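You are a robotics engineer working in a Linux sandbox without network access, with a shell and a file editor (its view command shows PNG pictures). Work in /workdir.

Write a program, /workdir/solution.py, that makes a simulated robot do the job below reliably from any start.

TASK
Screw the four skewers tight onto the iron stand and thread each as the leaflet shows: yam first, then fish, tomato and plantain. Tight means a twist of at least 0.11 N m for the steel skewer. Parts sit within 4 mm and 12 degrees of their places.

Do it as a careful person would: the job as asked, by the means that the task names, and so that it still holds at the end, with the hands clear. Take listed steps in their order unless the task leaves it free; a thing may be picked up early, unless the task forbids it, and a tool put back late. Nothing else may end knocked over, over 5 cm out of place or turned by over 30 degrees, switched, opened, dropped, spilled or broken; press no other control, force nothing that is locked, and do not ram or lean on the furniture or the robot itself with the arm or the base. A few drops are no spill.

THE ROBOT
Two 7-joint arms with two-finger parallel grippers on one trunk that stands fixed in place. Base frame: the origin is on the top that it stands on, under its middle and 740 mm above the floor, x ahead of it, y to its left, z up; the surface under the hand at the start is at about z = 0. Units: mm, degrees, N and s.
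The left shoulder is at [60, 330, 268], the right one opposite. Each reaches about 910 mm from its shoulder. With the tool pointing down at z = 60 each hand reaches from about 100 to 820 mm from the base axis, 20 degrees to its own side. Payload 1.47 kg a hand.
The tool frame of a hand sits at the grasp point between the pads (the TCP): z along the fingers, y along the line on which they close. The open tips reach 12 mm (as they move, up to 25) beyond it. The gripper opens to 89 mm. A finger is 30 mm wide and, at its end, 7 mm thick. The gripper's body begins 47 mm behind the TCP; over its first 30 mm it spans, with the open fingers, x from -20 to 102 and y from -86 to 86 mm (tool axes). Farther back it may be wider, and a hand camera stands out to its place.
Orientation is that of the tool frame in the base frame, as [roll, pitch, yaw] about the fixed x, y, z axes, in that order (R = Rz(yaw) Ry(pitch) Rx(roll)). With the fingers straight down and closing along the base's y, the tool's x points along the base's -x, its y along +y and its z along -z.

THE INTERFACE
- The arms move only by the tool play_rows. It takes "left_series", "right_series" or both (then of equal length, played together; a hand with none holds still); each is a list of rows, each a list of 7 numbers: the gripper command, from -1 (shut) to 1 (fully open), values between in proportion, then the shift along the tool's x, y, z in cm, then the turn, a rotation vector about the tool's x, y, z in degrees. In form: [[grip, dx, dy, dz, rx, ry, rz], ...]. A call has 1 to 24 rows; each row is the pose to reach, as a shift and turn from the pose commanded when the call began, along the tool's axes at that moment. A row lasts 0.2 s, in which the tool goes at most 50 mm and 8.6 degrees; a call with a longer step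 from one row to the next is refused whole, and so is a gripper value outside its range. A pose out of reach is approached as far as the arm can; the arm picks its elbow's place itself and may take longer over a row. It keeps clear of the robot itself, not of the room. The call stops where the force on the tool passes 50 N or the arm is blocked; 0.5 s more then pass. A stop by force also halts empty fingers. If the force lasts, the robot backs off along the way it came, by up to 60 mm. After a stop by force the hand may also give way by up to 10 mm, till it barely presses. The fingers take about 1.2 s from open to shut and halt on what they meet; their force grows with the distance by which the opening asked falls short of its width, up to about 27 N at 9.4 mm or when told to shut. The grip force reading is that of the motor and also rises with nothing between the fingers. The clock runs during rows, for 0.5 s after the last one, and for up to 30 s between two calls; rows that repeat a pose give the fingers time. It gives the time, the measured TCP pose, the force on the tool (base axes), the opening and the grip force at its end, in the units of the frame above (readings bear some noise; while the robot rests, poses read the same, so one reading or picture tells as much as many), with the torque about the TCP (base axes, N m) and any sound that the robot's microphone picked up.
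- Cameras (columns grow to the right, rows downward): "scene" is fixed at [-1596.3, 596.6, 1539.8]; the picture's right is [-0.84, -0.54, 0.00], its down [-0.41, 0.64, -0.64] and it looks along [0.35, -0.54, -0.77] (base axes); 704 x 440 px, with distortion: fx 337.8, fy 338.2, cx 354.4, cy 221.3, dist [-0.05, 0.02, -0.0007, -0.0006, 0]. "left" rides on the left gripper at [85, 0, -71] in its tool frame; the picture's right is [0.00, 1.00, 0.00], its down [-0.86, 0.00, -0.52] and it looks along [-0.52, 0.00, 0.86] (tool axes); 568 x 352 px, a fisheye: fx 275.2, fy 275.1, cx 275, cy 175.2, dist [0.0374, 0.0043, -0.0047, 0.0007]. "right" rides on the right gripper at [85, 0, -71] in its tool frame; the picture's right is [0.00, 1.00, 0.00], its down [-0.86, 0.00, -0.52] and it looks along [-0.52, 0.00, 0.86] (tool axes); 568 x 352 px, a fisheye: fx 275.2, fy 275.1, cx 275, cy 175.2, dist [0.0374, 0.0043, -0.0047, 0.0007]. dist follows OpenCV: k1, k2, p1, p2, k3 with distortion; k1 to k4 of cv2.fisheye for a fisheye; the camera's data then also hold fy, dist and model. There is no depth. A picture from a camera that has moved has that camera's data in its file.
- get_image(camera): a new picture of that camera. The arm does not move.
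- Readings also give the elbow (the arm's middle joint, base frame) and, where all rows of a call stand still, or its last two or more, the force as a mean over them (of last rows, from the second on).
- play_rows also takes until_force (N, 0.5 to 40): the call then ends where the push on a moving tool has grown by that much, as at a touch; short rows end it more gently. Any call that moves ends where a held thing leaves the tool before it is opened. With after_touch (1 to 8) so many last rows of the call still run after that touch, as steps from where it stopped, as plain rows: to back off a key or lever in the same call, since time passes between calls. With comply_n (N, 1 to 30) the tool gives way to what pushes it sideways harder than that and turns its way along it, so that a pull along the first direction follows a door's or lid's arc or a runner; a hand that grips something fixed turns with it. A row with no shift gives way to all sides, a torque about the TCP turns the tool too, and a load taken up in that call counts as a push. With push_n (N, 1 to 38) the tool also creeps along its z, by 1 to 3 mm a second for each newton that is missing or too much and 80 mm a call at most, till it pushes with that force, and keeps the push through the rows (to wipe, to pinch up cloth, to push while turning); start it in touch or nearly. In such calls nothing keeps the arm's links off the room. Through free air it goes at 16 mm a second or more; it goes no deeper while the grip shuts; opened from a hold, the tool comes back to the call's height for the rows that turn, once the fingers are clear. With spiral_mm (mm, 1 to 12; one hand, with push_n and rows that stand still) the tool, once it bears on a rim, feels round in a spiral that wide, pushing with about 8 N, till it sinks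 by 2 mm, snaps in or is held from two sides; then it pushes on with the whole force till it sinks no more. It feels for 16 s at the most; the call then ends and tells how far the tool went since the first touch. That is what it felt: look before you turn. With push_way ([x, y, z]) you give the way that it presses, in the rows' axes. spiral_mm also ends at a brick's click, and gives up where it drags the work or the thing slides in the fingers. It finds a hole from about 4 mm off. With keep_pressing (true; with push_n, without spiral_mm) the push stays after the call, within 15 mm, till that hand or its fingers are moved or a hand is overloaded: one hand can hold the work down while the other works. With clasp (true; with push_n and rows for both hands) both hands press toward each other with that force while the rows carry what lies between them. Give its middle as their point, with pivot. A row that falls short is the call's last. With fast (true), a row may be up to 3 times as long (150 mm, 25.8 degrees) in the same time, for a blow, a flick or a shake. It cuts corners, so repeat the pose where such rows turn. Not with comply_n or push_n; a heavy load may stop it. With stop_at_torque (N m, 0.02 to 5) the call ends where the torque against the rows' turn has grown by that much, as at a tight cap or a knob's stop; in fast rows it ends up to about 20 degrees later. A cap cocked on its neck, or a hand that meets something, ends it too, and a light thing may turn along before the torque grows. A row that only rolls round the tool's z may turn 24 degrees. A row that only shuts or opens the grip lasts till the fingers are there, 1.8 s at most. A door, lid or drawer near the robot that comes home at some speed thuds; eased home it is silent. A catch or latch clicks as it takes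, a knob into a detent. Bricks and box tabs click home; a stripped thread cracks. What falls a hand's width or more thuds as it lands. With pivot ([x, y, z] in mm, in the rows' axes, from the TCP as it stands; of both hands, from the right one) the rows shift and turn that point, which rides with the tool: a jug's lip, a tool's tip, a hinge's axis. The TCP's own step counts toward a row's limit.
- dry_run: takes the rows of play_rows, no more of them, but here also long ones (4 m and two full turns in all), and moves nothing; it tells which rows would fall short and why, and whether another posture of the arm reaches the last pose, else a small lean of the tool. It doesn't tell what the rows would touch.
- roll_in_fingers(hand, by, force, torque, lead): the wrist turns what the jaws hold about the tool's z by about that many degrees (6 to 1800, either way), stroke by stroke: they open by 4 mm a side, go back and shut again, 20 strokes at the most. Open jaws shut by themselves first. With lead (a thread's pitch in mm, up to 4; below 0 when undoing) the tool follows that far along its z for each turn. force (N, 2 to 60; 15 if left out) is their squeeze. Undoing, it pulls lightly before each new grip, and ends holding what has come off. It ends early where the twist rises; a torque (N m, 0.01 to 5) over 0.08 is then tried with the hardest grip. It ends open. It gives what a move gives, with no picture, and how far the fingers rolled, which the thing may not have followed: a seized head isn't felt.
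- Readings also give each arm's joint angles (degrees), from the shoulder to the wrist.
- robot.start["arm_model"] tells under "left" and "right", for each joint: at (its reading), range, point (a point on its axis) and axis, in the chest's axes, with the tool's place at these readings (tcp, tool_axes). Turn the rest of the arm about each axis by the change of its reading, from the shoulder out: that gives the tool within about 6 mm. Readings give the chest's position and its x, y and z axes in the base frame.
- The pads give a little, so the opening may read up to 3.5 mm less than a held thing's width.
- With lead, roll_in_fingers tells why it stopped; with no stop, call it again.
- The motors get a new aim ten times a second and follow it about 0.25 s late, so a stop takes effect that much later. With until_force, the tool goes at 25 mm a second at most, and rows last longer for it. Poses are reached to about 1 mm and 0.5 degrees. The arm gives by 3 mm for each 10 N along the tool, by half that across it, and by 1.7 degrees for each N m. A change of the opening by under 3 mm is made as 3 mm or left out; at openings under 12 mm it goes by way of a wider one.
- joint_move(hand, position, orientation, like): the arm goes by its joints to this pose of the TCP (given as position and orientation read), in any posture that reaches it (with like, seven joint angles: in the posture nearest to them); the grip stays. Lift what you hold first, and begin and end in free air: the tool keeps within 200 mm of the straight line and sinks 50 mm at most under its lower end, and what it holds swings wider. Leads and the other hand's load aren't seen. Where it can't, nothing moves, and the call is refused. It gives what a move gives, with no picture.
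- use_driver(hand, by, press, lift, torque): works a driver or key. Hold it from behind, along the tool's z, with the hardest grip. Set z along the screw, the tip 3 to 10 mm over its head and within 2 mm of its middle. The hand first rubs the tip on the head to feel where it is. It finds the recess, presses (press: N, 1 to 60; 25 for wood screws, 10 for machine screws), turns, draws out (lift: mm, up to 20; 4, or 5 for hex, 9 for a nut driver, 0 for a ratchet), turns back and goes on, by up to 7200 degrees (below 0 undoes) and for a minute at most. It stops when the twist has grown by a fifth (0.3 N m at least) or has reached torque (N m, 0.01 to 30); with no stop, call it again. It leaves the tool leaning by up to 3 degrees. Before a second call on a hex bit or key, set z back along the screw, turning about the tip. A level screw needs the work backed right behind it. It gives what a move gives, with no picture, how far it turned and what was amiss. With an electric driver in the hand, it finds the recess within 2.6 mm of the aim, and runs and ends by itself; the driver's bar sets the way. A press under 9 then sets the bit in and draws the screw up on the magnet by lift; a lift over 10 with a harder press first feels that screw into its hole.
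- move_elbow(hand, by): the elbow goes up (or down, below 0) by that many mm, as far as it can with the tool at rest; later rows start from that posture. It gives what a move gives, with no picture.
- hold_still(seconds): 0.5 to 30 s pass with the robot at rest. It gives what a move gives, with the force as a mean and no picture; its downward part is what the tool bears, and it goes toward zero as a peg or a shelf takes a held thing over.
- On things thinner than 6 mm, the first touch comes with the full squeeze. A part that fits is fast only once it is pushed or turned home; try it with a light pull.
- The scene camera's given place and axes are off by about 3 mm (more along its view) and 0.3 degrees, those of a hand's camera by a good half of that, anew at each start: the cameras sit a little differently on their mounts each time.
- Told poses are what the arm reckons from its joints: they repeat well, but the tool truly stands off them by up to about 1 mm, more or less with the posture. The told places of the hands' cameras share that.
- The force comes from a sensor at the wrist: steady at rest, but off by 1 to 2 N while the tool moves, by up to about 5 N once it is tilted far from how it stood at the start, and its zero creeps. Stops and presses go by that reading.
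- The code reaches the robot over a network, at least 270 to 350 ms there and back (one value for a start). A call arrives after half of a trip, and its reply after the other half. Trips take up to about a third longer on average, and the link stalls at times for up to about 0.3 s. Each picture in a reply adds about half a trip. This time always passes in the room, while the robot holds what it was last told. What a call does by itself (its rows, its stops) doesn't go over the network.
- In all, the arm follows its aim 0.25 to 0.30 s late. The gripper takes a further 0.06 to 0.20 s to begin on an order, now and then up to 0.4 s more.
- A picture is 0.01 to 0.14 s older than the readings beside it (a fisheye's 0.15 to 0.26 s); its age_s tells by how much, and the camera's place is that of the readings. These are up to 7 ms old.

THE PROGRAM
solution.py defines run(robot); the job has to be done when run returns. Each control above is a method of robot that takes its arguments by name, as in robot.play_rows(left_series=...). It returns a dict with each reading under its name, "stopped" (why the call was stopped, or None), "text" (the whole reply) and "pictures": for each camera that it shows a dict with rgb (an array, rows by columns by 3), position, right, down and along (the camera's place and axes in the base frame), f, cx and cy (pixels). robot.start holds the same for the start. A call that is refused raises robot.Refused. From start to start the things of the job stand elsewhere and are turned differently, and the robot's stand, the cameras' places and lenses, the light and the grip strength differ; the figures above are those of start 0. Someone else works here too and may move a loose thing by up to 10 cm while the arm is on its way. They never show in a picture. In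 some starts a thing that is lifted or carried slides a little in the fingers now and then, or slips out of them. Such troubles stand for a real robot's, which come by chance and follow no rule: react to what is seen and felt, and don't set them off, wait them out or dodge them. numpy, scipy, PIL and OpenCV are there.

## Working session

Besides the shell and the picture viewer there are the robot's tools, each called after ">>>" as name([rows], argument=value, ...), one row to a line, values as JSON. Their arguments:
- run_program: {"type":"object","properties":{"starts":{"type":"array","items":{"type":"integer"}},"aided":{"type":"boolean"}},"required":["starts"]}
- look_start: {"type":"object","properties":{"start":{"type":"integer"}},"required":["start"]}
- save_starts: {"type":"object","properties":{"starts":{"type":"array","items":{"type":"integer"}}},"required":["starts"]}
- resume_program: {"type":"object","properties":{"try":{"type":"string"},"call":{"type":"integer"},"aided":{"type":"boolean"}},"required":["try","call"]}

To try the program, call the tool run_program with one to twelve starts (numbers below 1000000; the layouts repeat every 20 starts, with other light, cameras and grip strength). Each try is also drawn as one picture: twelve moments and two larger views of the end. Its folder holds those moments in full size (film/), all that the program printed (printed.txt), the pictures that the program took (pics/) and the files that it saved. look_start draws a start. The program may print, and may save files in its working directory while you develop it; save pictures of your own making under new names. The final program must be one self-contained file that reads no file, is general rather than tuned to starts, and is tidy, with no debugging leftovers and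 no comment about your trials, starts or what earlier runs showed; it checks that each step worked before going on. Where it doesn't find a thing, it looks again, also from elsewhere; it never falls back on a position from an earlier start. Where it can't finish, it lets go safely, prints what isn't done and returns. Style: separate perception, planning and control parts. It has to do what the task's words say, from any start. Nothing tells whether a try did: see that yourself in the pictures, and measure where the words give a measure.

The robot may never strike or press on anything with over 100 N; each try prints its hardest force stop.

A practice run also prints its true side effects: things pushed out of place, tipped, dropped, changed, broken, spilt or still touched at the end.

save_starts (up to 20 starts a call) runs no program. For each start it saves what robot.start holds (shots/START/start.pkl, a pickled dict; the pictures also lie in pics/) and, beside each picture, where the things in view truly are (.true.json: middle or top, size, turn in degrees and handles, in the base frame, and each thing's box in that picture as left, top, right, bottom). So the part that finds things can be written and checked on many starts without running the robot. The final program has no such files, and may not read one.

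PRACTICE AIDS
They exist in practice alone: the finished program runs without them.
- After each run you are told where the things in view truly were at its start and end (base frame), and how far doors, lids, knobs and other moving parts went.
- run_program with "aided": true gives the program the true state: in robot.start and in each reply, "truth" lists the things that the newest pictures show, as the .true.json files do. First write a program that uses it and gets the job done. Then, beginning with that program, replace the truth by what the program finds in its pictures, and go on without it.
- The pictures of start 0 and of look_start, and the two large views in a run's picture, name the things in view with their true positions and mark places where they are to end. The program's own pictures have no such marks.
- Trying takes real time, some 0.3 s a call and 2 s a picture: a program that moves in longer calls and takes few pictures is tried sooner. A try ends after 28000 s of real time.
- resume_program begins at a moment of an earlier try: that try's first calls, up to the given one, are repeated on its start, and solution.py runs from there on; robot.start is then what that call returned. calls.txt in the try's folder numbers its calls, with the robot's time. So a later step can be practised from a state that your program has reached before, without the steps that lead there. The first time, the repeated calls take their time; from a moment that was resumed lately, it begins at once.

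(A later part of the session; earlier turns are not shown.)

```bash
cd /workdir; cat src/p4_plan.py src/p5_hand.py
```

```text
# ======================================================================================
# Planning
# ======================================================================================

SHOULDERS = {"left": np.array([60.0, 330.0]), "right": np.array([60.0, -330.0])}
USUAL_YAW = {"left": 90.0, "right": -90.0}
OTHER_SIDE = {"left": "right", "right": "left"}

TRAVEL_HEIGHT = 192.0
FINGER_ROOM, BRUSH = 52.0, 3.0
WRIST_BEHIND_TCP, WRIST_RANGE = 247.0, 160.0
PAD_MIDDLE = np.array([0.0, 0.0, 16.0])
PAD_CORNER = np.array([-15.0, 0.0, 25.0])
UNDER_CAMERA = np.array([58.0, 0.0, 160.0])

# The skewers go on from the far side, so that the leaning hand always has a free way to the next foot.
MOUNTING_ORDER = (2, 3, 1, 0)
FOOT_LEAN, FOOT_YAW, FOOT_STROKE = 45.0, 80.0, 28.0
FOOT_OPENING, FOOT_GRIP_HEIGHT = 36.0, 18.5
ROD_OPENING, ROD_GRIP_HEIGHT = 28.0, 91.0

# A fallen skewer is laid on the bare top before the left shoulder, where the hand has room to lean either way.
LAYING_PLACE, LAYING_YAW, STANDING_PLACE = np.array([520.0, 260.0]), 120.0, np.array([470.0, 335.0])
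LYING_SLOPE, RAISING_LEAN, RAISING_HOLD = 5.5, 50.0, 48.0

TURNING_LEAN, TURNING_HOLD = -16.0, np.array([-10.0, 0.0, 16.0])
RIGHTING_LEAN, RIGHTING_HOLD = 52.0, np.array([-7.0, 0.0, 18.0])


@dataclass
class Pose:
    position: np.ndarray
    yaw: float
    lean: float = 0.0

    @property
    def axes(self):
        return hand_axes(self.yaw, self.lean)

    def point(self, offset):
        return self.position + self.axes @ offset

    def shifted(self, vector):
        return Pose(self.position + vector, self.yaw, self.lean)

    def at_height(self, z):
        return Pose(at(self.position, z), self.yaw, self.lean)

    def is_like(self, other):
        return apart(self.position, other.position) < 4 and abs(self.yaw - other.yaw) < 40 and self.lean == other.lean

    def towards(self, goal, share):
        return Pose(self.position + share * (goal.position - self.position),
                    self.yaw + share * (goal.yaw - self.yaw), self.lean + share * (goal.lean - self.lean))


@dataclass
class Grip:
    thing: object
    pose: Pose
    opening: float
    merit: float


def pose_putting(offset, point, yaw, lean=0.0):
    """The pose that puts a point of the tool frame on a place."""
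    return Pose(point - hand_axes(yaw, lean) @ offset, yaw, lean)


def middle_yaw(side, place):
    """The yaw at which the wrist stands in the middle of its range over a place."""
    return bearing(place[:2] - SHOULDERS[side]) + 2 * USUAL_YAW[side]


def wrist_yaws(side, place, yaws):
    """Those of the yaws that the wrist can take over a place, counted as its range runs."""
    middle = middle_yaw(side, place)
    return [middle + off for off in wrap(np.asarray(yaws, float) - middle) if abs(off) <= WRIST_RANGE]


def reachable_yaw(side, place, yaw):
    middle = middle_yaw(side, place)
    return float(np.clip(yaw, middle - WRIST_RANGE, middle + WRIST_RANGE))


def wrist_radius(side, pose):
    return apart(pose.point(np.array([0.0, 0.0, -WRIST_BEHIND_TCP])), SHOULDERS[side])


@lru_cache(maxsize=None)
def hand_skin(gap):
    """Points on the outside of the hand, in its tool frame."""
    points = []
    for low, high in hand_boxes(gap):
        lines = [np.linspace(a, b, int((b - a) / 5) + 2) for a, b in zip(low, high)]
        grid = np.stack(np.meshgrid(*lines), -1).reshape(-1, 3)
        points.append(grid[((grid == low) | (grid == high)).any(1)])
    return np.concatenate(points)


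def clearance(pose, gap, posts):
    """The least distance between the hand and posts, each an upright cylinder (x, y, radius, top)."""
    skin = pose.position + hand_skin(gap) @ pose.axes.T
    least = 50.0
    for x, y, radius, top in posts:
        low = skin[skin[:, 2] < top + least]
        if len(low):
            aside, above = np.hypot(low[:, 0] - x, low[:, 1] - y) - radius, low[:, 2] - top
            least = min(least, np.hypot(np.maximum(aside, 0), np.maximum(above, 0)).min())
    return least


def thinned(posts, by):
    return [(x, y, radius - by, top) for x, y, radius, top in posts]


def posts_of(thing):
    if isinstance(thing, Skewer):
        return [(*thing.place, FOOT_RADIUS, thing.floor + FOOT_HEIGHT),
                (*thing.place, ROD_RADIUS, thing.floor + SKEWER_LENGTH)]
    food = thing.food
    return [(*thing.place, food.width / 2 + 2 * food.square, thing.floor + (food.width if thing.tilt else food.height))]


def posts_of_stand(stand, stack_tops):
    posts = [(*stand.centre, RIM_RADIUS, RIM_HEIGHT)]
    for index, top in enumerate(stack_tops):
        if top is not None:
            posts += [(*stand.stud(index), ROD_RADIUS, MOUNTED_TIP), (*stand.stud(index), 18.0, top)]
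    return posts


def piece_grip_pose(piece, yaw, lean):
    """The pads round a piece, with their lowest corner just over its floor; a tipped one is held near that corner."""
    if piece.tilt:
        return pose_putting(RIGHTING_HOLD, at(piece.place, piece.floor + piece.food.width / 2), yaw, lean)
    slope = np.radians(abs(lean))
    height = piece.floor + 2 + 9 * np.cos(slope) + 15 * np.sin(slope)
    return pose_putting(PAD_MIDDLE, at(piece.place, height), yaw, lean)


def piece_grips(side, piece, posts, brush):
    """The ways to take a piece, the fingers brushing its neighbours by so many mm at most.

    The hand leans only for a piece that lies too near its shoulder for an upright hand.
    """
    posts = thinned(posts, brush)
    if piece.tilt:
        yaws = piece.yaw + np.arange(0, 360, 180 if piece.tilt > 75 else 360)
    else:
        yaws = piece.yaw + np.arange(0, 360, 90 if piece.food.square else 15)
    distance = apart(piece.place, SHOULDERS[side])
    grips = []
    for lean in (0.0,) if distance > 235 else (0.0, -12.0, -18.0, -24.0, -30.0):
        for yaw in wrist_yaws(side, piece.place, yaws):
            pose = piece_grip_pose(piece, yaw, lean)
            if wrist_radius(side, pose) < (228 if lean else 205):
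                continue
            for slack in (14.0, 9.0):
                room = clearance(pose, piece.food.width + slack, posts)
                if room > 0.5:
                    merit = (min(room, 5) + slack / 2 - abs(lean) / 2 + min(distance, 235) / 20 + distance / 500
                             - abs(yaw - USUAL_YAW[side] * (2 if lean else 1)) / 90)
                    grips.append(Grip(piece, pose, piece.food.width + slack, merit))
                    break
    return grips


def threading_yaw(side, stand, index, grip_yaw):
    """The yaw that sets a piece square to the stand, and as nearly as may be the way round that it lay."""
    yaws = wrist_yaws(side, stand.stud(index), stand.yaw + np.arange(0, 360, 90))
    return min(yaws, key=lambda yaw: (abs(wrap(yaw - grip_yaw, 180)) > 45, abs(yaw - 0.8 * USUAL_YAW[side])))


def turning_pose(side, stand, index, top, spin=0.0):
    """The pads round a square piece on its skewer. The hand leans off the tip, with its camera over a tray."""
    stud = stand.stud(index)
    middle = middle_yaw(side, stud)
    yaw = middle + wrap(stand.yaw + (-90 if index < 2 else 90) - middle)
    return pose_putting(TURNING_HOLD, at(stud, top - 7), yaw + spin, TURNING_LEAN)


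def ease(side, pose):
    """How far a low pose lies within the limits of an arm's reach and of its wrist."""
    radius, wound = wrist_radius(side, pose), abs(pose.yaw - middle_yaw(side, pose.position))
    return min(radius - 205, 700 - radius, 3 * (WRIST_RANGE - 10 - wound))


def overhead_pose(side, place):
    """The hand with its camera as nearly over a place as its field of view allows."""
    yaws = wrist_yaws(side, place, np.arange(0, 360, 30))
    return max((pose_putting(UNDER_CAMERA, at(place, 0.0), yaw) for yaw in yaws),
               key=lambda pose: min(wrist_radius(side, pose), 250.0) - abs(pose.yaw - USUAL_YAW[side]) / 3)


def righting_pose(side, grip, places, posts):
    """The hand leans away from the stand and so turns a tipped piece till it falls flat of itself when let go."""
    food, lean = grip.thing.food, min(grip.pose.lean + grip.thing.tilt, RIGHTING_LEAN)
    height = TRAY_FLOOR + food.width / 2 + (0.0 if food is TOMATO else 2.5)

    def merit(pose):
        room = min(clearance(pose, grip.opening, posts), 8.0)
        return room + min(ease(side, pose), 80.0) / 8 - apart(pose.position, np.mean(places, 0)) / 30

    return max((pose_putting(RIGHTING_HOLD, at(place, height), share * USUAL_YAW[side], lean)
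                for place in places for share in (1.0, 0.8, 0.6)), key=merit)


def rod_grip_pose(side, skewer, posts):
    """The upright hand round a loose skewer's rod, turned so that it has room."""
    def merit(pose):
        return min(clearance(pose, ROD_OPENING, posts), 8.0) - abs(pose.yaw - USUAL_YAW[side]) / 30

    yaws = wrist_yaws(side, skewer.place, np.arange(0, 360, 15))
    return max((Pose(at(skewer.place, skewer.floor + ROD_GRIP_HEIGHT), yaw) for yaw in yaws), key=merit)


def yaws_along(side, fallen):
    """The yaws that set the pads along a fallen skewer; first the one that keeps the camera off the far side."""
    return sorted(wrist_yaws(side, fallen.place, [fallen.yaw, fallen.yaw + 180]), key=lambda yaw: -heading(yaw)[0])


def fallen_grips(side, fallen, posts):
    """The ways for the upright hand to take a fallen skewer, the best first: by its foot, or along its rod."""
    grips = []
    for along, opening in ((-4.0, 34.0), (-13.0, 30.0), (32.0, 16.0), (52.0, 16.0), (72.0, 16.0)):
        pose = Pose(at(fallen.place + along * heading(fallen.yaw), PAD_CORNER[2] + 2), yaws_along(side, fallen)[0])
        room = clearance(pose, opening, thinned(posts, BRUSH))
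        if room > 0.5:
            grips.append(Grip(fallen, pose, opening, min(room, BRUSH + 2) - abs(along) / 40))
    return sorted(grips, key=lambda grip: -grip.merit)


def laying_pose(side, fallen, pose):
    """The pose that lays a fallen skewer, held from this one, at the laying place."""
    yaw = wrist_yaws(side, LAYING_PLACE, [LAYING_YAW + pose.yaw - fallen.yaw])[0]
    foot = pose.axes.T @ at(fallen.place - pose.position[:2], 0.0)
    return pose_putting(foot, at(LAYING_PLACE, PAD_CORNER[2] + 2), yaw)


def raising_pose(fallen):
    """The hand leans over a lying skewer's tip and holds its rod with the corners of the pads."""
    hold = at(fallen.place + RAISING_HOLD * heading(fallen.yaw), 0.0)
    return pose_putting(PAD_CORNER, hold, LAYING_YAW + wrap(fallen.yaw - LAYING_YAW), RAISING_LEAN)


def foot_grip_pose(stud, yaw, z=FOOT_GRIP_HEIGHT):
    """The leaning hand passes the rod and reaches the skewer's foot with the corners of its pads."""
    return pose_putting(PAD_CORNER, at(stud, z), yaw, FOOT_LEAN)


def foot_grip_yaw(stud, posts):
    """The yaw at which a tightening stroke begins, so that it has room all the way."""
    def merit(yaw):
        room = min(clearance(foot_grip_pose(stud, yaw - turned), FOOT_OPENING, posts) for turned in (0, FOOT_STROKE))
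        return min(room, 12.0) - abs(yaw - FOOT_YAW) / 20

    return max(FOOT_YAW + np.arange(-30.0, 51.0, 5.0), key=merit)


def clear_height(start, end, posts, margin):
    """The top of the highest post within a margin of the way between two places."""
    way = np.linspace(start[:2], end[:2], 60)
    return max([top for x, y, radius, top in posts if np.hypot(*(way - (x, y)).T).min() < radius + margin], default=0.0)


# ======================================================================================
# Control
# ======================================================================================

FULL_OPENING = 89.0
ROWS_A_CALL = 24
EASY_POSTURE = [13, -21, 0, 123, 0, 78, -77]


class Setback(Exception):
    """A step went wrong in a way that another try may mend."""


class Hand:
    """One arm with its gripper and camera. It keeps the commanded pose, to which all rows refer."""

    def __init__(self, robot, side):
        self.robot, self.side = robot, side
        self.read(robot.start)
        self.opening = min(self.gap, FULL_OPENING)
        self.settled = True
        self.adopt_measured()
        picture = robot.start["pictures"][side]
        self.mount = Mount(self.axes.T @ (picture["position"] - self.position), camera_axes(picture) @ self.axes)

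    def read(self, reply):
        def reading(name):
            return np.array(reply[f"{self.side}_{name}"], float)

        self.position, self.axes = reading("position"), turn("xyz", reading("orientation"))
        self.force, self.moment, self.joints = reading("force"), reading("moment"), reading("joint angles")
        self.gap, self.squeeze = float(reading("finger_gap")), float(reading("finger_force"))

    def adopt_measured(self):
        """Take the measured pose for the commanded one, with its yaw counted as the wrist is wound."""
        upright = self.axes @ hand_axes(0.0)
        wound = middle_yaw(self.side, self.position) + np.sign(USUAL_YAW[self.side]) * self.joints[6]
        yaw = wound + wrap(bearing(upright[:2, 1]) - 90 - wound)
        self.aim = Pose(self.position, yaw, bearing([upright[2, 2], -upright[2, 0]]))
        self.aim_axes = self.axes

    def point(self, offset):
        """Where the readings put a point of the tool frame."""
        return self.position + self.axes @ offset

    def presses(self):
        return self.squeeze > 0.9 and self.gap > max(self.opening, 2.5)

    def holds(self):
        """Whether the fingers press on something. A reading that says no is checked by a second one."""
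        if not self.presses():
            self.play([self.aim] * 2)
        return self.presses()

    def is_off_aim(self):
        twist = np.degrees(Rotation.from_matrix(self.aim_axes.T @ self.axes).magnitude())
        return np.linalg.norm(self.position - self.aim.position) > 6 or twist > 4

    def rows(self, poses):
        grip = 2 * self.opening / FULL_OPENING - 1
        rows = [[grip, *self.aim_axes.T @ (pose.position - self.aim.position) / 10,
                 *Rotation.from_matrix(self.aim_axes.T @ pose.axes).as_rotvec(degrees=True)] for pose in poses]
        return {f"{self.side}_series": np.round(rows, 4).tolist()}

    def play(self, poses, touch=None):
        """Play one call of rows. Tells whether they ran to their end or were stopped by the touch asked for."""
        reply = self.robot.play_rows(**self.rows(poses), **({"until_force": touch} if touch else {}))
        self.read(reply)
        stop, last = reply["stopped"], poses[-1]
        self.settled = not stop and len(poses) > 1 and poses[-2] is last
        if stop and "as much as was asked" in stop:
            line = last.position - self.aim.position
            share = (self.position - self.aim.position) @ line / max(line @ line, 1e-6)
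            self.aim = self.aim.towards(last, float(np.clip(share, 0, 1)))
            self.aim_axes = self.aim.axes
            return False
        self.aim, self.aim_axes = last, last.axes
        if stop or "out of reach" in reply["text"]:
            self.adopt_measured()
            raise Setback(f"the {self.side} hand {stop or 'fell short of its pose'}")
        if self.is_off_aim():
            self.rest()
            if self.is_off_aim():
                self.adopt_measured()
                raise Setback(f"the {self.side} hand stands off its pose")
        return True

    def move(self, goal, pace=35.0, turn_pace=8.0, touch=None, settle=False):
        """Go straight to a pose. With touch (N), stop at a push that large. Tells whether the hand got there."""
        start = self.aim
        count = int(max(np.linalg.norm(goal.position - start.position) / pace,
                        np.hypot(goal.yaw - start.yaw, goal.lean - start.lean) / turn_pace)) + 1
        poses = [start.towards(goal, (row + 1) / count) for row in range(count)]
        poses += poses[-1:] * (2 * settle)
        return all(self.play(poses[row:row + ROWS_A_CALL], touch) for row in range(0, len(poses), ROWS_A_CALL))

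    def shift(self, vector, **manner):
        return self.move(self.aim.shifted(vector), **manner)

    def to_height(self, z, **manner):
        return self.move(self.aim.at_height(z), **manner)

    def rise(self, z=TRAVEL_HEIGHT, **manner):
        if self.aim.position[2] < z - 1:
            self.to_height(z, **manner)

    def travel(self, goal, opening=None, height=TRAVEL_HEIGHT):
        """Up, across above the skewers' tips, and down."""
        if apart(goal.position, self.aim.position) > 4 or abs(goal.yaw - self.aim.yaw) > 6:
            self.rise(height)
            self.lift_elbow()
        self.opening = opening or self.opening
        if goal.position[2] < min(height, self.aim.position[2]) - 1:
            self.move(goal.at_height(min(height, self.aim.position[2])))
        self.move(goal, settle=True)

    def roll(self, degrees, shift):
        """Turn the upright hand round its own axis; the yaw grows by these degrees."""
        self.move(Pose(self.aim.position + shift, self.aim.yaw + degrees), turn_pace=23.0)

    def rest(self):
        if not self.settled:
            self.play([self.aim] * 2)

    def set_opening(self, opening):
        self.opening = opening
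        self.play([self.aim])

    def trim(self, offset, place, tolerance=0.5):
        """Bring a point of the tool frame over a place, as closely as the joints allow."""
        for _ in range(3):
            self.rest()
            error = place[:2] - self.point(offset)[:2]
            if np.linalg.norm(error) < tolerance:
                return
            self.shift(at(0.8 * error, 0.0), settle=True)

    def look(self):
        self.rest()
        picture = self.robot.get_image(camera=self.side)["pictures"][self.side]
        return View(picture, self.position, self.gap, self.mount)

    def look_from(self, pose, **way):
        self.travel(pose, **way)
        return self.look()

    def lift_elbow(self):
        """The elbow creeps sideways as the arm works; bring it back up before a joint runs out of range."""
        if abs(self.joints[2]) > 40 and abs(self.joints[1]) > 15:
            self.read(self.robot.move_elbow(hand=self.side, by=200))
            self.settled = False

    def untangle(self):
        """Bring an arm whose shoulder, elbow or wrist has swung over back into the usual posture."""
        if abs(self.joints[1]) > 80 or abs(self.joints[2]) > 90 or abs(self.joints[4]) > 100:
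            with suppress(Setback):
                self.rise(260.0)
            goal = Pose(at((420.0, 0.75 * SHOULDERS[self.side][1]), 320.0), USUAL_YAW[self.side])
            self.read(self.robot.joint_move(hand=self.side, position=goal.position.tolist(),
                                            orientation=[180.0, 0.0, -goal.yaw], like=EASY_POSTURE))
            self.aim, self.aim_axes, self.settled = goal, goal.axes, False

    def twist_about(self, place):
        """The torque on the tool about the upright axis through a place."""
        return self.moment[2] + np.cross(self.position - at(place, 0.0), self.force)[2] / 1000
```

```bash
cd /workdir; sed -n 1,400p src/p6_job.py
```

```text
# ======================================================================================
# The job
# ======================================================================================

TRIES, SPIN_STROKES = 5, 6
TIGHT, SURELY_TIGHT = 0.11, 0.18
ASKEW, SURELY_SQUARE = 12.0, 7.0
ENGAGED, THREADED = BOSS_TOP + 5.5, 18.0
LOWEST_OVER_SKEWER = MOUNTED_TIP - 43.0
# The room under the hand for a carried skewer, even one that has slid down to the ends of the pads.
DANGLE = SKEWER_LENGTH + PAD_CORNER[2] + 6

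SURVEY_HEIGHT = 240.0
SURVEY_PLACES = {"left": [(330, 160), (330, 30)], "right": [(330, -390), (330, -270), (330, -110)]}
SECOND_SURVEY_PLACES = {"left": [(450, 310), (270, 250), (270, 120), (270, -10), (360, 60)],
                        "right": [(300, -480), (280, -350), (280, -220), (360, -300)]}
FALLEN_SURVEY_POSES = [Pose(np.array([x, y, SURVEY_HEIGHT]), yaw) for x, y, yaw in (
    (380, 30, 90), (330, 20, 180), (330, 160, 180), (380, 180, 90), (480, 300, 120))]
PARKING = {"left": Pose(np.array([330.0, 350.0, 260.0]), 90.0), "right": Pose(np.array([330.0, -520.0, 260.0]), -90.0)}


def ground_in_sight(view):
    """The middle of the ground that a camera sees past the fingers."""
    return view.from_tool(np.array([-20.0, 0.0, 0.0]))[:2]


def kind_of(thing):
    return getattr(thing, "food", Skewer)


def merged(things):
    """One of each thing that several views show: of the kind that most of them tell, the one seen best."""
    things, kept = sorted(things, key=lambda thing: -thing.quality), []
    while things:
        same = [thing for thing in things if apart(thing.place, things[0].place) < 16]
        kinds = [kind_of(thing) for thing in same]
        kept.append(max(same, key=lambda thing: kinds.count(kind_of(thing))))
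        things = [thing for thing in things if thing not in same]
    return kept


def nearest(things, place, within):
    return min((thing for thing in things if apart(thing.place, place) < within),
               key=lambda thing: apart(thing.place, place), default=None)


class Job:
    def __init__(self, robot):
        self.hands = {side: Hand(robot, side) for side in SHOULDERS}
        self.stands = {}
        self.loose = []
        self.pale = {}
        self.trays = {}
        self.first_seen = {}
        self.stacks = [None] * 4
        self.twists = [0.0] * 4
        self.spins = {}
        self.refused = []
        self.not_confirmed = []
        self.taken_at = {}
        self.free_places = []
        self.upset = False

    # ---- what is known -----------------------------------------------------------------

    def stack_tops(self):
        return [None if stack is None else BOSS_TOP + FOOT_HEIGHT + sum(food.height for food in stack)
                for stack in self.stacks]

    def posts(self, hand, but=None):
        return posts_of_stand(self.stands[hand.side], self.stack_tops()) + [
            post for thing in self.loose if thing is not but for post in posts_of(thing)]

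    def all_of(self, kind):
        return [thing for thing in self.loose if kind_of(thing) is kind]

    def side_of(self, place):
        return "left" if place[1] > self.stands["right"].centre[1] else "right"

    def side_with(self, food):
        return next((self.side_of(piece.place) for piece in self.first_seen[food]), "left")

    def use(self, side):
        """The hand of this side, with the other one out of its way."""
        self.park(self.hands[OTHER_SIDE[side]])
        self.hands[side].untangle()
        return self.hands[side]

    def park(self, hand):
        if apart(hand.aim.position, PARKING[hand.side].position) > 5:
            hand.travel(PARKING[hand.side], height=SURVEY_HEIGHT)

    # ---- looking -----------------------------------------------------------------------

    def survey_views(self, hand, again=False):
        places, yaw = (SECOND_SURVEY_PLACES, 0.0) if again else (SURVEY_PLACES, USUAL_YAW[hand.side])
        poses = [Pose(at(place, SURVEY_HEIGHT), reachable_yaw(hand.side, place, yaw)) for place in places[hand.side]]
        return [hand.look_from(pose, opening=FULL_OPENING) for pose in poses]

    def things_in(self, view, near, reach, side):
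        """The loose things that a view shows round a place. A faint piece counts only beside a plain one."""
        found = find_pieces(view, near, reach, self.pale[side])
        plain = [thing for thing in found + self.loose if thing.quality > PLAIN_PIECE]
        found = [piece for piece in found if nearest(plain, piece.place, 80)]
        if None in self.stacks:
            found += find_standing_skewers(view, steel_on_tray(view), near, reach)
            if apart(near, STANDING_PLACE) < reach:
                found += find_standing_skewers(view, steel_on_wood(view), STANDING_PLACE, 25)
        centre = self.stands[side].centre
        return [on_its_floor(view, thing, self.trays.get(self.side_of(thing.place)))
                for thing in found if apart(thing.place, centre) > RIM_RADIUS + 5]

    def take_stock(self, side, views):
        """Replace what is known of the loose things on one side of the stand by what these views show."""
        found = merged(thing for view in views for thing in self.things_in(view, ground_in_sight(view), 220, side))
        self.loose = [thing for thing in self.loose if self.side_of(thing.place) != side]
        self.loose += [thing for thing in found if self.side_of(thing.place) == side and not self.is_mirage(thing)]

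    def is_mirage(self, thing):
        """Whether closer looks have twice failed to show such a thing at this place."""
        return sum(kind_of(other) is kind_of(thing) and apart(other.place, thing.place) < 6
                   for other in self.not_confirmed) >= 2

    def survey(self, side, again=False):
        hand = self.use(side)
        self.take_stock(side, self.survey_views(hand) + (self.survey_views(hand, True) if again else []))

    def find_stand(self, hand, views):
        for again in (False, True):
            views = self.survey_views(hand, True) if again else views
            for view in reversed(views):
                centre = locate_stand(view, ground_in_sight(view), 180.0)
                if centre is not None:
                    return centre
        raise Setback("the stand is nowhere to be seen")

    def calibrate(self, hand, near):
        """Measure the camera's seat on the hand, and the stand as this hand reckons it."""
        usual = USUAL_YAW[hand.side]
        for low in (130.0, 150.0, 170.0):
            stations = ((low + 90, usual), (low, 1.94 * usual), (low, usual), (low, 0.0))
            views = [hand.look_from(Pose(at(near, z), yaw), height=z) for z, yaw in stations]
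            fit = fit_camera_mount(views, near)
            if fit is not None:
                hand.mount.error, centre = fit
                hand.mount.cast = colour_cast(views, centre)
                self.stands[hand.side] = Stand(centre, stand_yaw(views, centre, 0.0, 45.0, self.stack_tops())[0])
                return
            near = self.find_stand(hand, views)
        raise Setback(f"the {hand.side} camera shows no clear rim of the stand")

    def first_look(self):
        for hand in self.hands.values():
            hand.untangle()
        views, centre = {}, None
        for side in ("right", "left"):
            hand = self.use(side)
            views[side] = self.survey_views(hand)
            centre = self.find_stand(hand, views[side]) if centre is None else centre
            self.calibrate(hand, centre)
            for view in views[side]:
                view.correct(hand.mount.error)
                view.balance(hand.mount.cast)

        def fishiness(side):
            """Fish is the pinker of the pale foods; where colours are washed out, it is the one by the tomatoes."""
            self.pale[side] = YAM
            self.take_stock(side, views[side])
            pale, tomatoes = ([piece for piece in self.all_of(food) if self.side_of(piece.place) == side]
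                              for food in (YAM, TOMATO))
            return np.median([piece.pinkness for piece in pale] or [0]) + 0.025 * min(len(tomatoes), 4)

        self.pale[max(views, key=fishiness)] = FISH
        for side in views:
            self.take_stock(side, views[side])
        if any(len(self.all_of(kind)) != 4 for kind in (Skewer, *LAYERS)):
            for side in views:
                self.survey(side, again=True)
        for side in views:
            places = [thing.place for thing in self.loose if self.side_of(thing.place) == side]
            self.trays[side] = cv2.boxPoints(cv2.minAreaRect(np.float32(places))) if places else None
        self.first_seen = {food: self.all_of(food) for food in LAYERS}

    def sight_stand(self, hand, height=TRAVEL_HEIGHT):
        """Measure the stand afresh from over its middle, following it if it has moved, and see which studs are bare."""
        stand = self.stands[hand.side]
        before = stand.centre
        for attempt in range(4):
            above = at(stand.centre, height + 20 * attempt)
            views = [hand.look_from(Pose(above, share * USUAL_YAW[hand.side]), height=height) for share in (0.2, 1.0)]
            centres = [centre for centre in (locate_stand(view, stand.centre, 130.0) for view in views)
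                       if centre is not None]
            if not centres:
                continue
            moved, stand.centre = apart(np.mean(centres, 0), stand.centre), np.mean(centres, 0)
            if moved < 10 and len(centres) == 2:
                for index in range(4):
                    if self.twists[index] < TIGHT and not self.stacks[index]:
                        self.stacks[index] = [] if bears_skewer(views, stand, index) else None
                # Over the tomatoes too little of the rods shows to better the turn of a stand that hasn't moved.
                if apart(stand.centre, before) > 2.5 or not all(TOMATO in (stack or ()) for stack in self.stacks):
                    stand.yaw = stand_yaw(views, stand.centre, stand.yaw, 44.0, self.stack_tops())[0]
                return
        raise Setback("the stand doesn't show clearly")

    def stand_is_in_place(self, hand, view):
        stand = self.stands[hand.side]
        centre = locate_stand(view, stand.centre)
        return centre is not None and apart(centre, stand.centre) < 2.0

    def confirm(self, hand, thing):
        """Look at a thing from above it. Tells whether it is still there; if not, the side is surveyed again."""
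        found = self.things_in(hand.look(), thing.place, 90, hand.side)
        self.loose += [other for other in found if nearest(self.loose, other.place, 16) is None]
        match = nearest([other for other in found if kind_of(other) is kind_of(thing)], thing.place, 6)
        if match is None:
            print("A part is no longer where it was seen; looking for it again.")
            self.not_confirmed.append(thing)
            self.survey(hand.side)
            return False
        vars(thing).update(vars(match))
        return True

    # ---- a skewer that has fallen over --------------------------------------------------

    def fallen_in(self, view, near, reach):
        """The fallen skewers that a view shows round the tray, or where they are stood up."""
        def possible(place):
            if apart(place, self.stands["left"].centre) < RIM_RADIUS or nearest(self.loose, place, 20):
                return False
            return beyond(self.trays["left"], place) < 60 or apart(place, (LAYING_PLACE + STANDING_PLACE) / 2) < 90

        return [fallen for fallen in find_fallen_skewers(view, near, reach) if possible(fallen.place)]

    def sight_fallen(self, hand, guess):
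        """Look closely along a skewer that is thought to lie there; gives it, or None."""
        pose = Pose(at(guess.place, 165.0), yaws_along(hand.side, guess)[0])
        found = self.fallen_in(hand.look_from(pose, opening=FULL_OPENING), guess.place, 30)
        return next((fallen for fallen in merged(found) if fallen.quality > 0.6), None)

    def find_fallen(self, hand):
        views = [hand.look_from(pose, opening=FULL_OPENING) for pose in FALLEN_SURVEY_POSES]
        found = [fallen for view in views for fallen in self.fallen_in(view, ground_in_sight(view), 200)]
        for guess in merged(found)[:4]:
            fallen = self.sight_fallen(hand, guess)
            if fallen is not None and fallen_grips(hand.side, fallen, self.posts(hand)):
                return fallen
        self.not_confirmed.clear()
        raise Setback("no loose skewer is in sight with room for the fingers round it")

    def close_on_fallen(self, hand, pose, opening):
        """Feel down round a fallen skewer and grip it. Tells whether the hand got low enough and holds it."""
        hand.travel(pose.shifted(45.0 * UP), opening=opening)
        hand.move(pose, pace=4, touch=3.0)
        if hand.position[2] > pose.position[2] + 11:
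            return False
        hand.shift(1.2 * UP)
        hand.set_opening(0.0)
        self.taken_at[hand.side] = hand.aim
        return hand.holds()

    def lay_ready(self, hand, fallen):
        """Carry a fallen skewer to the laying place; gives it as it then lies."""
        for grip in fallen_grips(hand.side, fallen, self.posts(hand)):
            if self.close_on_fallen(hand, grip.pose, grip.opening):
                goal = laying_pose(hand.side, fallen, grip.pose)
                hand.travel(goal.shifted(30.0 * UP))
                self.set_down(hand, goal)
                laid = self.sight_fallen(hand, Fallen(LAYING_PLACE, LAYING_YAW, 0.0))
                if laid is None:
                    raise Setback("the fallen skewer doesn't show where it was laid")
                return laid
            hand.set_opening(grip.opening)
        raise Setback("the fingers find no hold on the fallen skewer")

    def raise_fallen(self, hand):
        """Take a fallen skewer with the hand leaning one way and stand it up with the hand leaning the other."""
        fallen = self.find_fallen(hand)
        print("A skewer has fallen over; standing it up again.")
        if apart(fallen.place, LAYING_PLACE) > 25 or abs(wrap(fallen.yaw - LAYING_YAW)) > 30:
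            fallen = self.lay_ready(hand, fallen)
        if not self.close_on_fallen(hand, raising_pose(fallen), ROD_OPENING):
            raise Setback("the fingers missed the fallen skewer's rod")
        underside = at(fallen.place - FOOT_HEIGHT / 2 * heading(fallen.yaw), FOOT_RADIUS + 1.5)
        foot = hand.axes.T @ (underside - hand.position)
        goal = pose_putting(foot, at(STANDING_PLACE, 0.0), LAYING_YAW, RAISING_LEAN - 90 - LYING_SLOPE)
        hand.shift(60.0 * UP)
        hand.move(goal.shifted(30.0 * UP), settle=True)
        self.set_down(hand, goal.shifted(-5.0 * UP))
        hand.untangle()
        self.loose.append(Skewer(STANDING_PLACE, 0.0, floor=0.0))

    # ---- a piece of food that has tipped over --------------------------------------------

    def tipped_in(self, view, food, near, reach):
        tint, tray = np.median([piece.tint for piece in self.first_seen[food]], 0), self.trays[self.side_with(food)]
        return [piece for piece in find_tipped(view, food, tint, near, reach)
                if beyond(tray, piece.place) < 60 and nearest(self.loose, piece.place, 18) is None]

    def find_tipped(self, food):
        """Look over the food's tray for a piece that doesn't lie flat, and then at that from straight above."""
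        hand = self.use(self.side_with(food))
        views = self.survey_views(hand) + self.survey_views(hand, True) if self.first_seen[food] else []
        guesses = merged(piece for view in views for piece in self.tipped_in(view, food, ground_in_sight(view), 220))
        views = {guess: hand.look_from(overhead_pose(hand.side, guess.place)) for guess in guesses[:3]}
        found = merged(piece for guess in views for piece in self.tipped_in(views[guess], food, guess.place, 15))
        if not found or found[0].quality < 0.35:
            self.not_confirmed.clear()
            raise Setback(f"no loose {food.name} is in sight")
        print(f"A piece of {food.name} has tipped over; laying it flat again.")
        return found[0]

    def lay_flat(self, hand, grip):
        places = self.vacant_places(hand) + [grip.thing.place]
        goal = righting_pose(hand.side, grip, places, self.posts(hand, but=grip.thing))
        self.grip_piece(hand, grip)
        hand.travel(goal.shifted(30.0 * UP))
        self.set_down(hand, goal)
        hand.move(Pose(hand.aim.position, hand.aim.yaw))
        self.survey(hand.side)

    # ---- skewers -----------------------------------------------------------------------

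    def take_skewer(self, hand):
        """Grip the skewer nearest to the stand by its rod. Gives the tool offset of its foot's underside."""
        for _ in range(2 * TRIES):
            if not self.all_of(Skewer):
                self.survey(hand.side, again=True)
            if not self.all_of(Skewer):
                self.raise_fallen(hand)
            skewer = nearest(self.all_of(Skewer), self.stands[hand.side].centre, np.inf)
            pose = rod_grip_pose(hand.side, skewer, self.posts(hand, but=skewer))
            hand.travel(pose.at_height(175.0), opening=ROD_OPENING)
            if self.confirm(hand, skewer):
                return self.grip_rod(hand, skewer)
        raise Setback("no skewer stays where it was seen")

    def grip_rod(self, hand, skewer):
        hand.move(Pose(at(skewer.place, 165.0), hand.aim.yaw))
        if not hand.to_height(skewer.floor + ROD_GRIP_HEIGHT, pace=5, touch=4.0):
            raise Setback("the fingers met something on their way down to a skewer")
        hand.trim(np.zeros(3), skewer.place, 0.7)
        hand.set_opening(0.0)
        view = hand.look()
        if not hand.holds():
            self.not_confirmed.append(skewer)
            raise Setback("the fingers missed the skewer")
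        self.loose.remove(skewer)
        self.taken_at[hand.side] = hand.aim
        foot_top = skewer.floor + FOOT_HEIGHT
        centre, quality = fit_disc(view, steel_on_tray(view), skewer.place, foot_top, FOOT_RADIUS, 0.25)
        place = (centre + skewer.place) / 2 if quality > 0.5 else skewer.place
        return view.to_tool(at(place, skewer.floor)) * [1, 0, 1]

    def feel_down(self, hand, foot, place):
        """Lower a held skewer at a place till it goes no farther; gives the height of its foot there."""
        hand.rise(STUD_TOP + 11 + foot[2], pace=3)
        if not hand.move(pose_putting(foot, at(place, STUD_TOP + 10), hand.aim.yaw), pace=5, touch=4.0, settle=True):
            return hand.point(foot)[2]
        hand.trim(foot, place)
        for _ in range(3):
            before = hand.point(foot)[2]
            hand.to_height(BOSS_TOP - 2 + foot[2], pace=2, touch=2.5)
            if hand.point(foot)[2] < ENGAGED or hand.point(foot)[2] > before - 0.7:
                break
        if not hand.holds():
            raise Setback("the skewer slipped out of the fingers")
        if hand.point(foot)[2] < BOSS_TOP - 1:
            raise Setback("there is no stud under the skewer's foot")
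        return hand.point(foot)[2]

    def seat_skewer(self, hand, index, foot):
        """Carry a held skewer to a stud and set its foot over the thread."""
        stand = self.stands[hand.side]

        def over_stud():
            return pose_putting(foot, at(stand.stud(index), 0.0), USUAL_YAW[hand.side]).at_height(STUD_TOP + DANGLE)

        in_the_way = clear_height(hand.position, stand.stud(index), self.posts(hand), 20.0)
        view = hand.look_from(over_stud(), height=max(in_the_way, STUD_TOP) + DANGLE)
        if not hand.holds():
            raise Setback("the skewer slipped out of the fingers")
        if not self.stand_is_in_place(hand, view):
            self.sight_stand(hand, MOUNTED_TIP + DANGLE)
            hand.travel(over_stud(), height=MOUNTED_TIP + DANGLE)
        stud = stand.stud(index)
        lowest = self.feel_down(hand, foot, stud)
        if lowest < ENGAGED:
            return
        # Well off the stud's middle the foot rests on its top, which shows how far the rod has slid in the fingers.
        foot = foot + [0, 0, lowest - ENGAGED]
        foot = foot + [0, 0, self.feel_down(hand, foot, stud + (6.0, 0.0)) - STUD_TOP]
        if not any(self.feel_down(hand, foot, stud + 1.2 * nudge) < ENGAGED for nudge in NUDGES):
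            raise Setback("the skewer's foot doesn't go over the stud")

    def spin_down(self, hand, index):
        """Run a seated skewer down its thread by the rod, yielding to its side forces between the strokes."""
        stud = self.stands[hand.side].stud(index)
        if hand.holds():
            stud = (stud + hand.position[:2]) / 2
```

```bash
cd /workdir; sed -n 401,800p src/p6_job.py
```

```text
            hand.set_opening(16.0)
            del self.taken_at[hand.side]
        else:
            hand.travel(Pose(at(stud, 175.0), USUAL_YAW[hand.side]), opening=16.0)
        if not hand.move(Pose(at(stud, MOUNTED_TIP - 31), USUAL_YAW[hand.side]), pace=5, touch=4.0):
            hand.to_height(max(hand.aim.position[2], MOUNTED_TIP - 31) + 3)
        free = hand.force
        hand.roll(middle_yaw(hand.side, stud) + 130 - hand.aim.yaw, np.zeros(3))
        for stroke in range(SPIN_STROKES):
            hand.set_opening(0.0)
            if not hand.holds():
                raise Setback("the skewer isn't between the fingers")
            push = hand.force - free
            hand.roll(-260.0, np.zeros(3))
            push = np.clip(push + hand.force - free, -8, 8)
            hand.set_opening(16.0)
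            back = 260.0 if stroke < SPIN_STROKES - 1 else USUAL_YAW[hand.side] - hand.aim.yaw
            hand.roll(back, at(0.15 * push, -0.5))

    def turn_foot(self, hand, stud, steps):
        """One tightening stroke with a fresh grip on the foot; gives the greatest twist that it met."""
        start = hand.twist_about(stud)
        hand.set_opening(0.0)
        if hand.gap < 2 * FOOT_RADIUS - 5:
            raise Setback("the fingers missed the skewer's foot")
        twists = []
        for step in steps:
            turned = pose_putting(PAD_CORNER, hand.aim.point(PAD_CORNER), hand.aim.yaw - step, FOOT_LEAN)
            hand.move(turned, turn_pace=2.5)
            twists.append(hand.twist_about(stud))
        hand.set_opening(FOOT_OPENING)
        zeros = start + (hand.twist_about(stud) - start) * np.cumsum(steps) / sum(steps)
        return float(np.max(twists - zeros))

    def tighten(self, hand, index):
        """The rod is too thin to carry the twist, so the leaning hand takes the foot. Gives the twist reached."""
        stud = self.stands[hand.side].stud(index)
        others = [post for post in self.posts(hand)[1:] if apart(post, stud) > 5]
        yaw = foot_grip_yaw(stud, others)
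        hand.rise(185.0)
        hand.lift_elbow()
        hand.opening = FOOT_OPENING
        hand.move(foot_grip_pose(stud, yaw, 165.0))
        hand.move(foot_grip_pose(stud, yaw, 45.0), pace=20)
        twists = []
        try:
            for grip in range(8):
                loose = max(twists, default=0.0) < 0.06 and grip != 1
                # The pads bite better at some angles on the knurled foot, so each grip starts at another.
                start = foot_grip_pose(stud, yaw if loose else yaw - 8 * (-grip % 3))
                if not hand.move(start, pace=5, touch=None if grip else 6.0):
                    raise Setback("the hand met something on its way to the skewer's foot")
                hand.trim(PAD_CORNER, stud, 0.8)
                twists.append(self.turn_foot(hand, stud, [FOOT_STROKE] if loose else [4.0] * 3))
                if grip and max(twists[1:]) >= SURELY_TIGHT or grip == 3 and max(twists) < 0.06:
                    break
        finally:
            hand.set_opening(FOOT_OPENING)
            hand.shift(150.0 * UP)
            hand.move(Pose(at(stud, 200.0), USUAL_YAW[hand.side]))
        return max(twists)

    def mount(self, index):
        hand = self.use("left")
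        self.sight_stand(hand)
        if self.stacks[index] is None:
            self.seat_skewer(hand, index, self.take_skewer(hand))
            self.stacks[index] = []
        self.spin_down(hand, index)
        self.twists[index] = self.tighten(hand, index)
        if self.twists[index] < TIGHT:
            raise Setback(f"the skewer takes only {self.twists[index]:.2f} N m")

    # ---- food --------------------------------------------------------------------------

    def grips_on(self, hand, pieces):
        """The ways to take one of these pieces, the best first."""
        for brush in (0.0, BRUSH):
            grips = [grip for piece in pieces
                     for grip in piece_grips(hand.side, piece, self.posts(hand, but=piece), brush)
                     if not any(grip.pose.is_like(pose) for pose in self.refused)]
            if grips:
                return sorted(grips, key=lambda grip: -grip.merit)
        return []

    def crowding(self, food):
        """The other pieces that lie close to a piece of this food."""
        return [thing for thing in self.loose if kind_of(thing) not in (Skewer, food)
                and nearest(self.all_of(food), thing.place, FINGER_ROOM)]

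    def approach_piece(self, food):
        """Bring a hand over the piece of this food that is best to take, or else over one that is in its way."""
        for _ in range(2 * TRIES):
            if not self.all_of(food):
                for side in SHOULDERS:
                    self.survey(side, again=True)
            if not self.all_of(food):
                self.loose.append(self.find_tipped(food))
            hand = self.use(self.side_of(self.all_of(food)[0].place))
            grips = self.grips_on(hand, self.all_of(food)) or self.grips_on(hand, self.crowding(food))
            if not grips:
                break
            planned = grips[0]
            hand.travel(planned.pose.shifted(64.0 * UP), opening=planned.opening)
            if planned.thing.tilt or self.confirm(hand, planned.thing):
                for grip in self.grips_on(hand, [planned.thing]):
                    if grip.pose.is_like(planned.pose):
                        return hand, grip
        raise Setback(f"the hand finds no way to take a piece of {food.name}")

    def close_gently(self, hand, food):
        """Close in steps till the pads press with a few newtons, which leaves no dent."""
        opening = food.gentle_opening + food.wider_by
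        while opening > food.gentle_opening - 2:
            if hand.opening - opening < 3:  # The fingers make no smaller step.
                hand.set_opening(food.width + 4)
            hand.set_opening(opening)
            if hand.squeeze > 3.0:
                return
            opening = opening - 0.75 if hand.presses() else min(opening - 0.75, food.gentle_opening)
        raise Setback(f"the fingers closed on no {food.name}")

    def grip_piece(self, hand, grip):
        """Go down round a piece and close the fingers on it."""
        piece, low = grip.thing, grip.pose.position[2]
        hand.opening = grip.opening
        self.refused.append(grip.pose)
        hand.move(grip.pose.shifted(32.0 * UP), settle=True)
        hand.trim(PAD_MIDDLE, grip.pose.point(PAD_MIDDLE), 1.0)
        if not hand.to_height(low, pace=5, touch=4.0):
            if hand.position[2] > low + 8:
                raise Setback(f"the fingers met something on their way down to the {piece.food.name}")
            hand.shift(1.5 * UP)
        self.refused.pop()
        self.close_gently(hand, piece.food)
        self.loose.remove(piece)
        self.taken_at[hand.side] = hand.aim

    def hole_in_hand(self, hand, piece):
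        """The tool offset of the middle of a gripped piece's top."""
        view, top = hand.look(), piece.floor + piece.food.height
        expected = view.from_tool(view.to_tool(at(piece.place, top)) * [1, 0, 1])
        hole, quality = fit_hole(view, expected, top)
        if quality < 0.55:
            raise Setback(f"the hole of the gripped {piece.food.name} doesn't show")
        place = (hole + piece.place) / 2 if apart(hole, expected) < 2 else hole
        return view.to_tool(at(place, top)) * [1, 0, 1]

    def set_down(self, hand, pose):
        """Lower what the hand holds till it stands or the hand is at this pose, and let go."""
        hand.move(pose.shifted(-1.0 * UP), pace=4, touch=3.0)
        hand.set_opening(hand.gap + 14)
        del self.taken_at[hand.side]
        hand.rise()

    def vacant_places(self, hand):
        """Where pieces lay that are gone, within an upright hand's reach."""
        return [place for place in self.free_places if nearest(self.loose, place, FINGER_ROOM) is None
                and self.side_of(place) == hand.side and apart(place, SHOULDERS[hand.side]) > 225]

    def move_aside(self, hand, grip):
        """Move a piece that is in the way, or that only a leaning hand can take, to a place where another one lay."""
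        piece, places = grip.thing, self.vacant_places(hand)
        if not places:
            raise Setback(f"there is no free place for the {piece.food.name}")
        place = min(places, key=lambda place: apart(place, piece.place))
        self.grip_piece(hand, grip)
        goal = hand.aim.shifted(at(place - piece.place, TRAY_FLOOR - piece.floor))
        hand.travel(goal.shifted(40.0 * UP), height=goal.position[2] + 40)
        self.set_down(hand, goal)
        self.loose.append(replace(piece, place=place, floor=TRAY_FLOOR))

    def take_piece(self, food):
        """Grip a piece of this food with an upright hand; gives the hand and the tool offset of the piece's top."""
        for _ in range(TRIES):
            hand, grip = self.approach_piece(food)
            if grip.thing.tilt:
                self.lay_flat(hand, grip)
            elif grip.pose.lean or grip.thing.food is not food:
                self.move_aside(hand, grip)
            else:
                self.grip_piece(hand, grip)
                if grip.thing.floor == TRAY_FLOOR:
                    self.free_places.append(grip.thing.place)
                return hand, self.hole_in_hand(hand, grip.thing)
        raise Setback(f"no piece of {food.name} comes free")

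    def carry_to_skewer(self, hand, index, food, hole):
        """Bring a held piece over a skewer; gives the tool offset of the piece's top as it then sits."""
        stand = self.stands[hand.side]
        yaw = threading_yaw(hand.side, stand, index, hand.aim.yaw)
        view = hand.look_from(pose_putting(hole, at(stand.stud(index), 0.0), yaw).at_height(TRAVEL_HEIGHT))
        if not hand.holds():
            raise Setback(f"the {food.name} slipped out of the fingers")
        if not self.stand_is_in_place(hand, view):
            self.sight_stand(hand)
            yaw = threading_yaw(hand.side, stand, index, yaw)
            hand.travel(pose_putting(hole, at(stand.stud(index), 0.0), yaw).at_height(TRAVEL_HEIGHT))
        return hole + (slide_of_held(view, hole, (0, 4, 8, 12)) or 0.0) * UP

    def lower_over_tip(self, hand, food, hole, release):
        """Lower a held piece. Tells whether the tip went into its hole; one that misses pushes the piece up."""
        free = hand.force
        for _ in range(10):
            if hand.to_height(release, pace=5, touch=2.5):
                return True
            slide = slide_of_held(hand.look(), hole, (0, -4))
            push, depth = hand.force - free, MOUNTED_TIP + food.height - hand.point(hole)[2] + (slide or 0.0)
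            if depth < THREADED and (slide is None or slide < -2.5) or depth >= THREADED and push[2] > 1.5:
                break
            # The piece tilts away from the tip's side, which shifts its hole in the picture as a slide would.
            hand.shift(at(np.clip(0.4 * push[:2] - 0.5 * (slide or 0.0) * hand.axes[:2, 0], -1.5, 1.5), 0.0))
        return depth >= THREADED

    def slip_on(self, hand, index, food, hole):
        """Feel for the skewer's tip with a held piece, and lower it round the rod as far as the hand can follow."""
        stand, yaw, underside = self.stands[hand.side], hand.aim.yaw, hole + food.height * UP
        release = max(LOWEST_OVER_SKEWER, self.stack_tops()[index] + 1.5 + underside[2])
        for nudge in NUDGES:
            place = stand.stud(index) + 2.5 * hand.axes[:2, :2] @ nudge
            hand.move(pose_putting(underside, at(place, MOUNTED_TIP + 8), yaw), pace=15, settle=True)
            hand.trim(underside, place, 0.7)
            if self.lower_over_tip(hand, food, hole, release):
                return
            hand.rise(MOUNTED_TIP + 8 + underside[2])
            slide = slide_of_held(hand.look(), hole, (0, -4, -8))
            if slide is None or hole[2] + slide < -10:
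                break
            hole = hole + slide * UP
        raise Setback(f"the {food.name} doesn't go over the skewer's tip")

    def sits_on_skewer(self, hand, index, food):
        stud, top = self.stands[hand.side].stud(index), self.stack_tops()[index] + food.height
        poses = hand.aim.at_height(TRAVEL_HEIGHT), Pose(at(stud, TRAVEL_HEIGHT), 0.2 * USUAL_YAW[hand.side])
        return any(shows_on_skewer(hand.look_from(pose), food, stud, top) > 0.62 for pose in poses)

    def thread(self, index, food):
        hand, hole = self.take_piece(food)
        hole = self.carry_to_skewer(hand, index, food, hole)
        try:
            self.slip_on(hand, index, food, hole)
        except Setback:
            if hand.holds():  # A piece that has slipped out over the tip may still have gone down the rod.
                raise
        if food.square:
            hand.set_opening(hand.gap + 3)  # It slides down between the pads, which keep it from spinning.
        hand.set_opening(food.width + 9)
        del self.taken_at[hand.side]
        if not self.sits_on_skewer(hand, index, food):
            raise Setback(f"the {food.name} doesn't show on its skewer")
        self.stacks[index].append(food)

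    def sight_spin(self, hand, index):
        """Measure how far the square piece on top of a stack is turned from the sides of the stand."""
        stand, food = self.stands[hand.side], self.stacks[index][-1]
        yaw = threading_yaw(hand.side, stand, index, hand.aim.yaw)
        view = hand.look_from(Pose(at(stand.stud(index), TRAVEL_HEIGHT), yaw))
        spin = wrap(turn_on_skewer(view, food, stand.stud(index), self.stack_tops()[index]) - stand.yaw, 90)
        self.spins[index, food] = spin
        return spin

    def turn_back(self, hand, index, spin):
        """Take the top piece of a stack as it sits, and turn it square to the stand."""
        food, top = self.stacks[index][-1], self.stack_tops()[index]
        start, end = (turning_pose(hand.side, self.stands[hand.side], index, top, turned) for turned in (spin, 0.0))
        opening = food.width + food.wider_by + 8
        hand.travel(start.at_height(MOUNTED_TIP + 35), opening=opening)
        if not hand.move(start, pace=5, touch=4.0):
            raise Setback(f"the hand met something on its way down to the threaded {food.name}")
        hand.trim(TURNING_HOLD, self.stands[hand.side].stud(index), 0.7)
        self.close_gently(hand, food)
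        hand.move(Pose(hand.aim.position + end.position - start.position, end.yaw, end.lean), turn_pace=3, settle=True)
        hand.set_opening(opening)
        hand.rise(pace=20)

    def square_up(self, index):
        """Turn back a square piece that has spun on its way down the rod."""
        top = self.stack_tops()[index]
        hand = self.use(max(SHOULDERS, key=lambda side: ease(side, turning_pose(side, self.stands[side], index, top))))
        self.sight_stand(hand)
        spin = self.sight_spin(hand, index)
        for _ in range(3):
            if abs(spin) < SURELY_SQUARE:
                return
            self.turn_back(hand, index, spin)
            spin = self.sight_spin(hand, index)

    # ---- the whole ---------------------------------------------------------------------

    def free_hands(self):
        """Put what a hand still holds back where it was taken, open the fingers and lift the hands."""
        for hand in self.hands.values():
            if hand.position[2] > TRAVEL_HEIGHT - 20:
                hand.untangle()
            pose = self.taken_at.get(hand.side)
            if pose is not None and hand.holds():
                hand.travel(pose.shifted(60.0 * UP), height=MOUNTED_TIP + DANGLE)
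                self.set_down(hand, pose)
            self.taken_at.pop(hand.side, None)
            if hand.aim.position[2] < TRAVEL_HEIGHT:
                hand.set_opening(max(hand.opening, hand.gap + 10 * hand.holds()))
                with suppress(Setback):  # A stretched arm gets no higher till its hand is upright.
                    hand.rise()
                hand.move(Pose(at(hand.aim.position, TRAVEL_HEIGHT), hand.aim.yaw))

    def persist(self, step, *arguments):
        """Try a step till it works, looking round afresh after each setback. Tells whether it worked."""
        for _ in range(TRIES):
            try:
                if self.upset:
                    self.free_hands()
                    for side in self.pale:
                        self.survey(side)
                self.upset = False
                step(*arguments)
                return True
            except Setback as setback:
                print(f"Setback: {setback}.")
                self.upset = True
        return False

    def thread_layer(self, food):
        below = list(LAYERS[:LAYERS.index(food)])
        side = self.side_with(food)
        self.persist(lambda: self.sight_stand(self.use(side)))
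        for index in MOUNTING_ORDER:
            if self.stacks[index] == below and self.persist(self.thread, index, food) and food.square:
                self.persist(lambda: self.sight_spin(self.use(side), index))
        for index in MOUNTING_ORDER:
            if abs(self.spins.get((index, food), 0.0)) > SURELY_SQUARE:
                self.persist(self.square_up, index)

    def work(self):
        if not self.persist(self.first_look):
            return
        for index in MOUNTING_ORDER:
            self.persist(self.mount, index)
        for food in LAYERS:
            self.thread_layer(food)

    def leave(self):
        self.free_hands()
        for hand in self.hands.values():
            self.park(hand)

    def undone(self):
        for number, index in enumerate(MOUNTING_ORDER, 1):
            stack = self.stacks[index]
            if stack is None:
                yield f"skewer {number} is not on the stand and bears no food"
                continue
            if self.twists[index] < TIGHT:
                yield f"skewer {number} is not tight"
            for food in stack:
                if abs(self.spins.get((index, food), 0.0)) > ASKEW:
                    yield f"the {food.name} on skewer {number} sits askew"
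            if len(stack) < len(LAYERS):
                yield f"skewer {number} lacks " + ", ".join(food.name for food in LAYERS[len(stack):])


def run(robot):
    job = Job(robot)
    for part in (job.work, job.leave):
        try:
            part()
        except (Setback, robot.Refused) as trouble:
            print(f"Stopped: {trouble}.")
    undone = list(job.undone())
    twists = ", ".join(f"{job.twists[index]:.2f}" for index in MOUNTING_ORDER)
    print("Not done: " + "; ".join(undone) + "." if undone else f"Done. The skewers took {twists} N m.")
```

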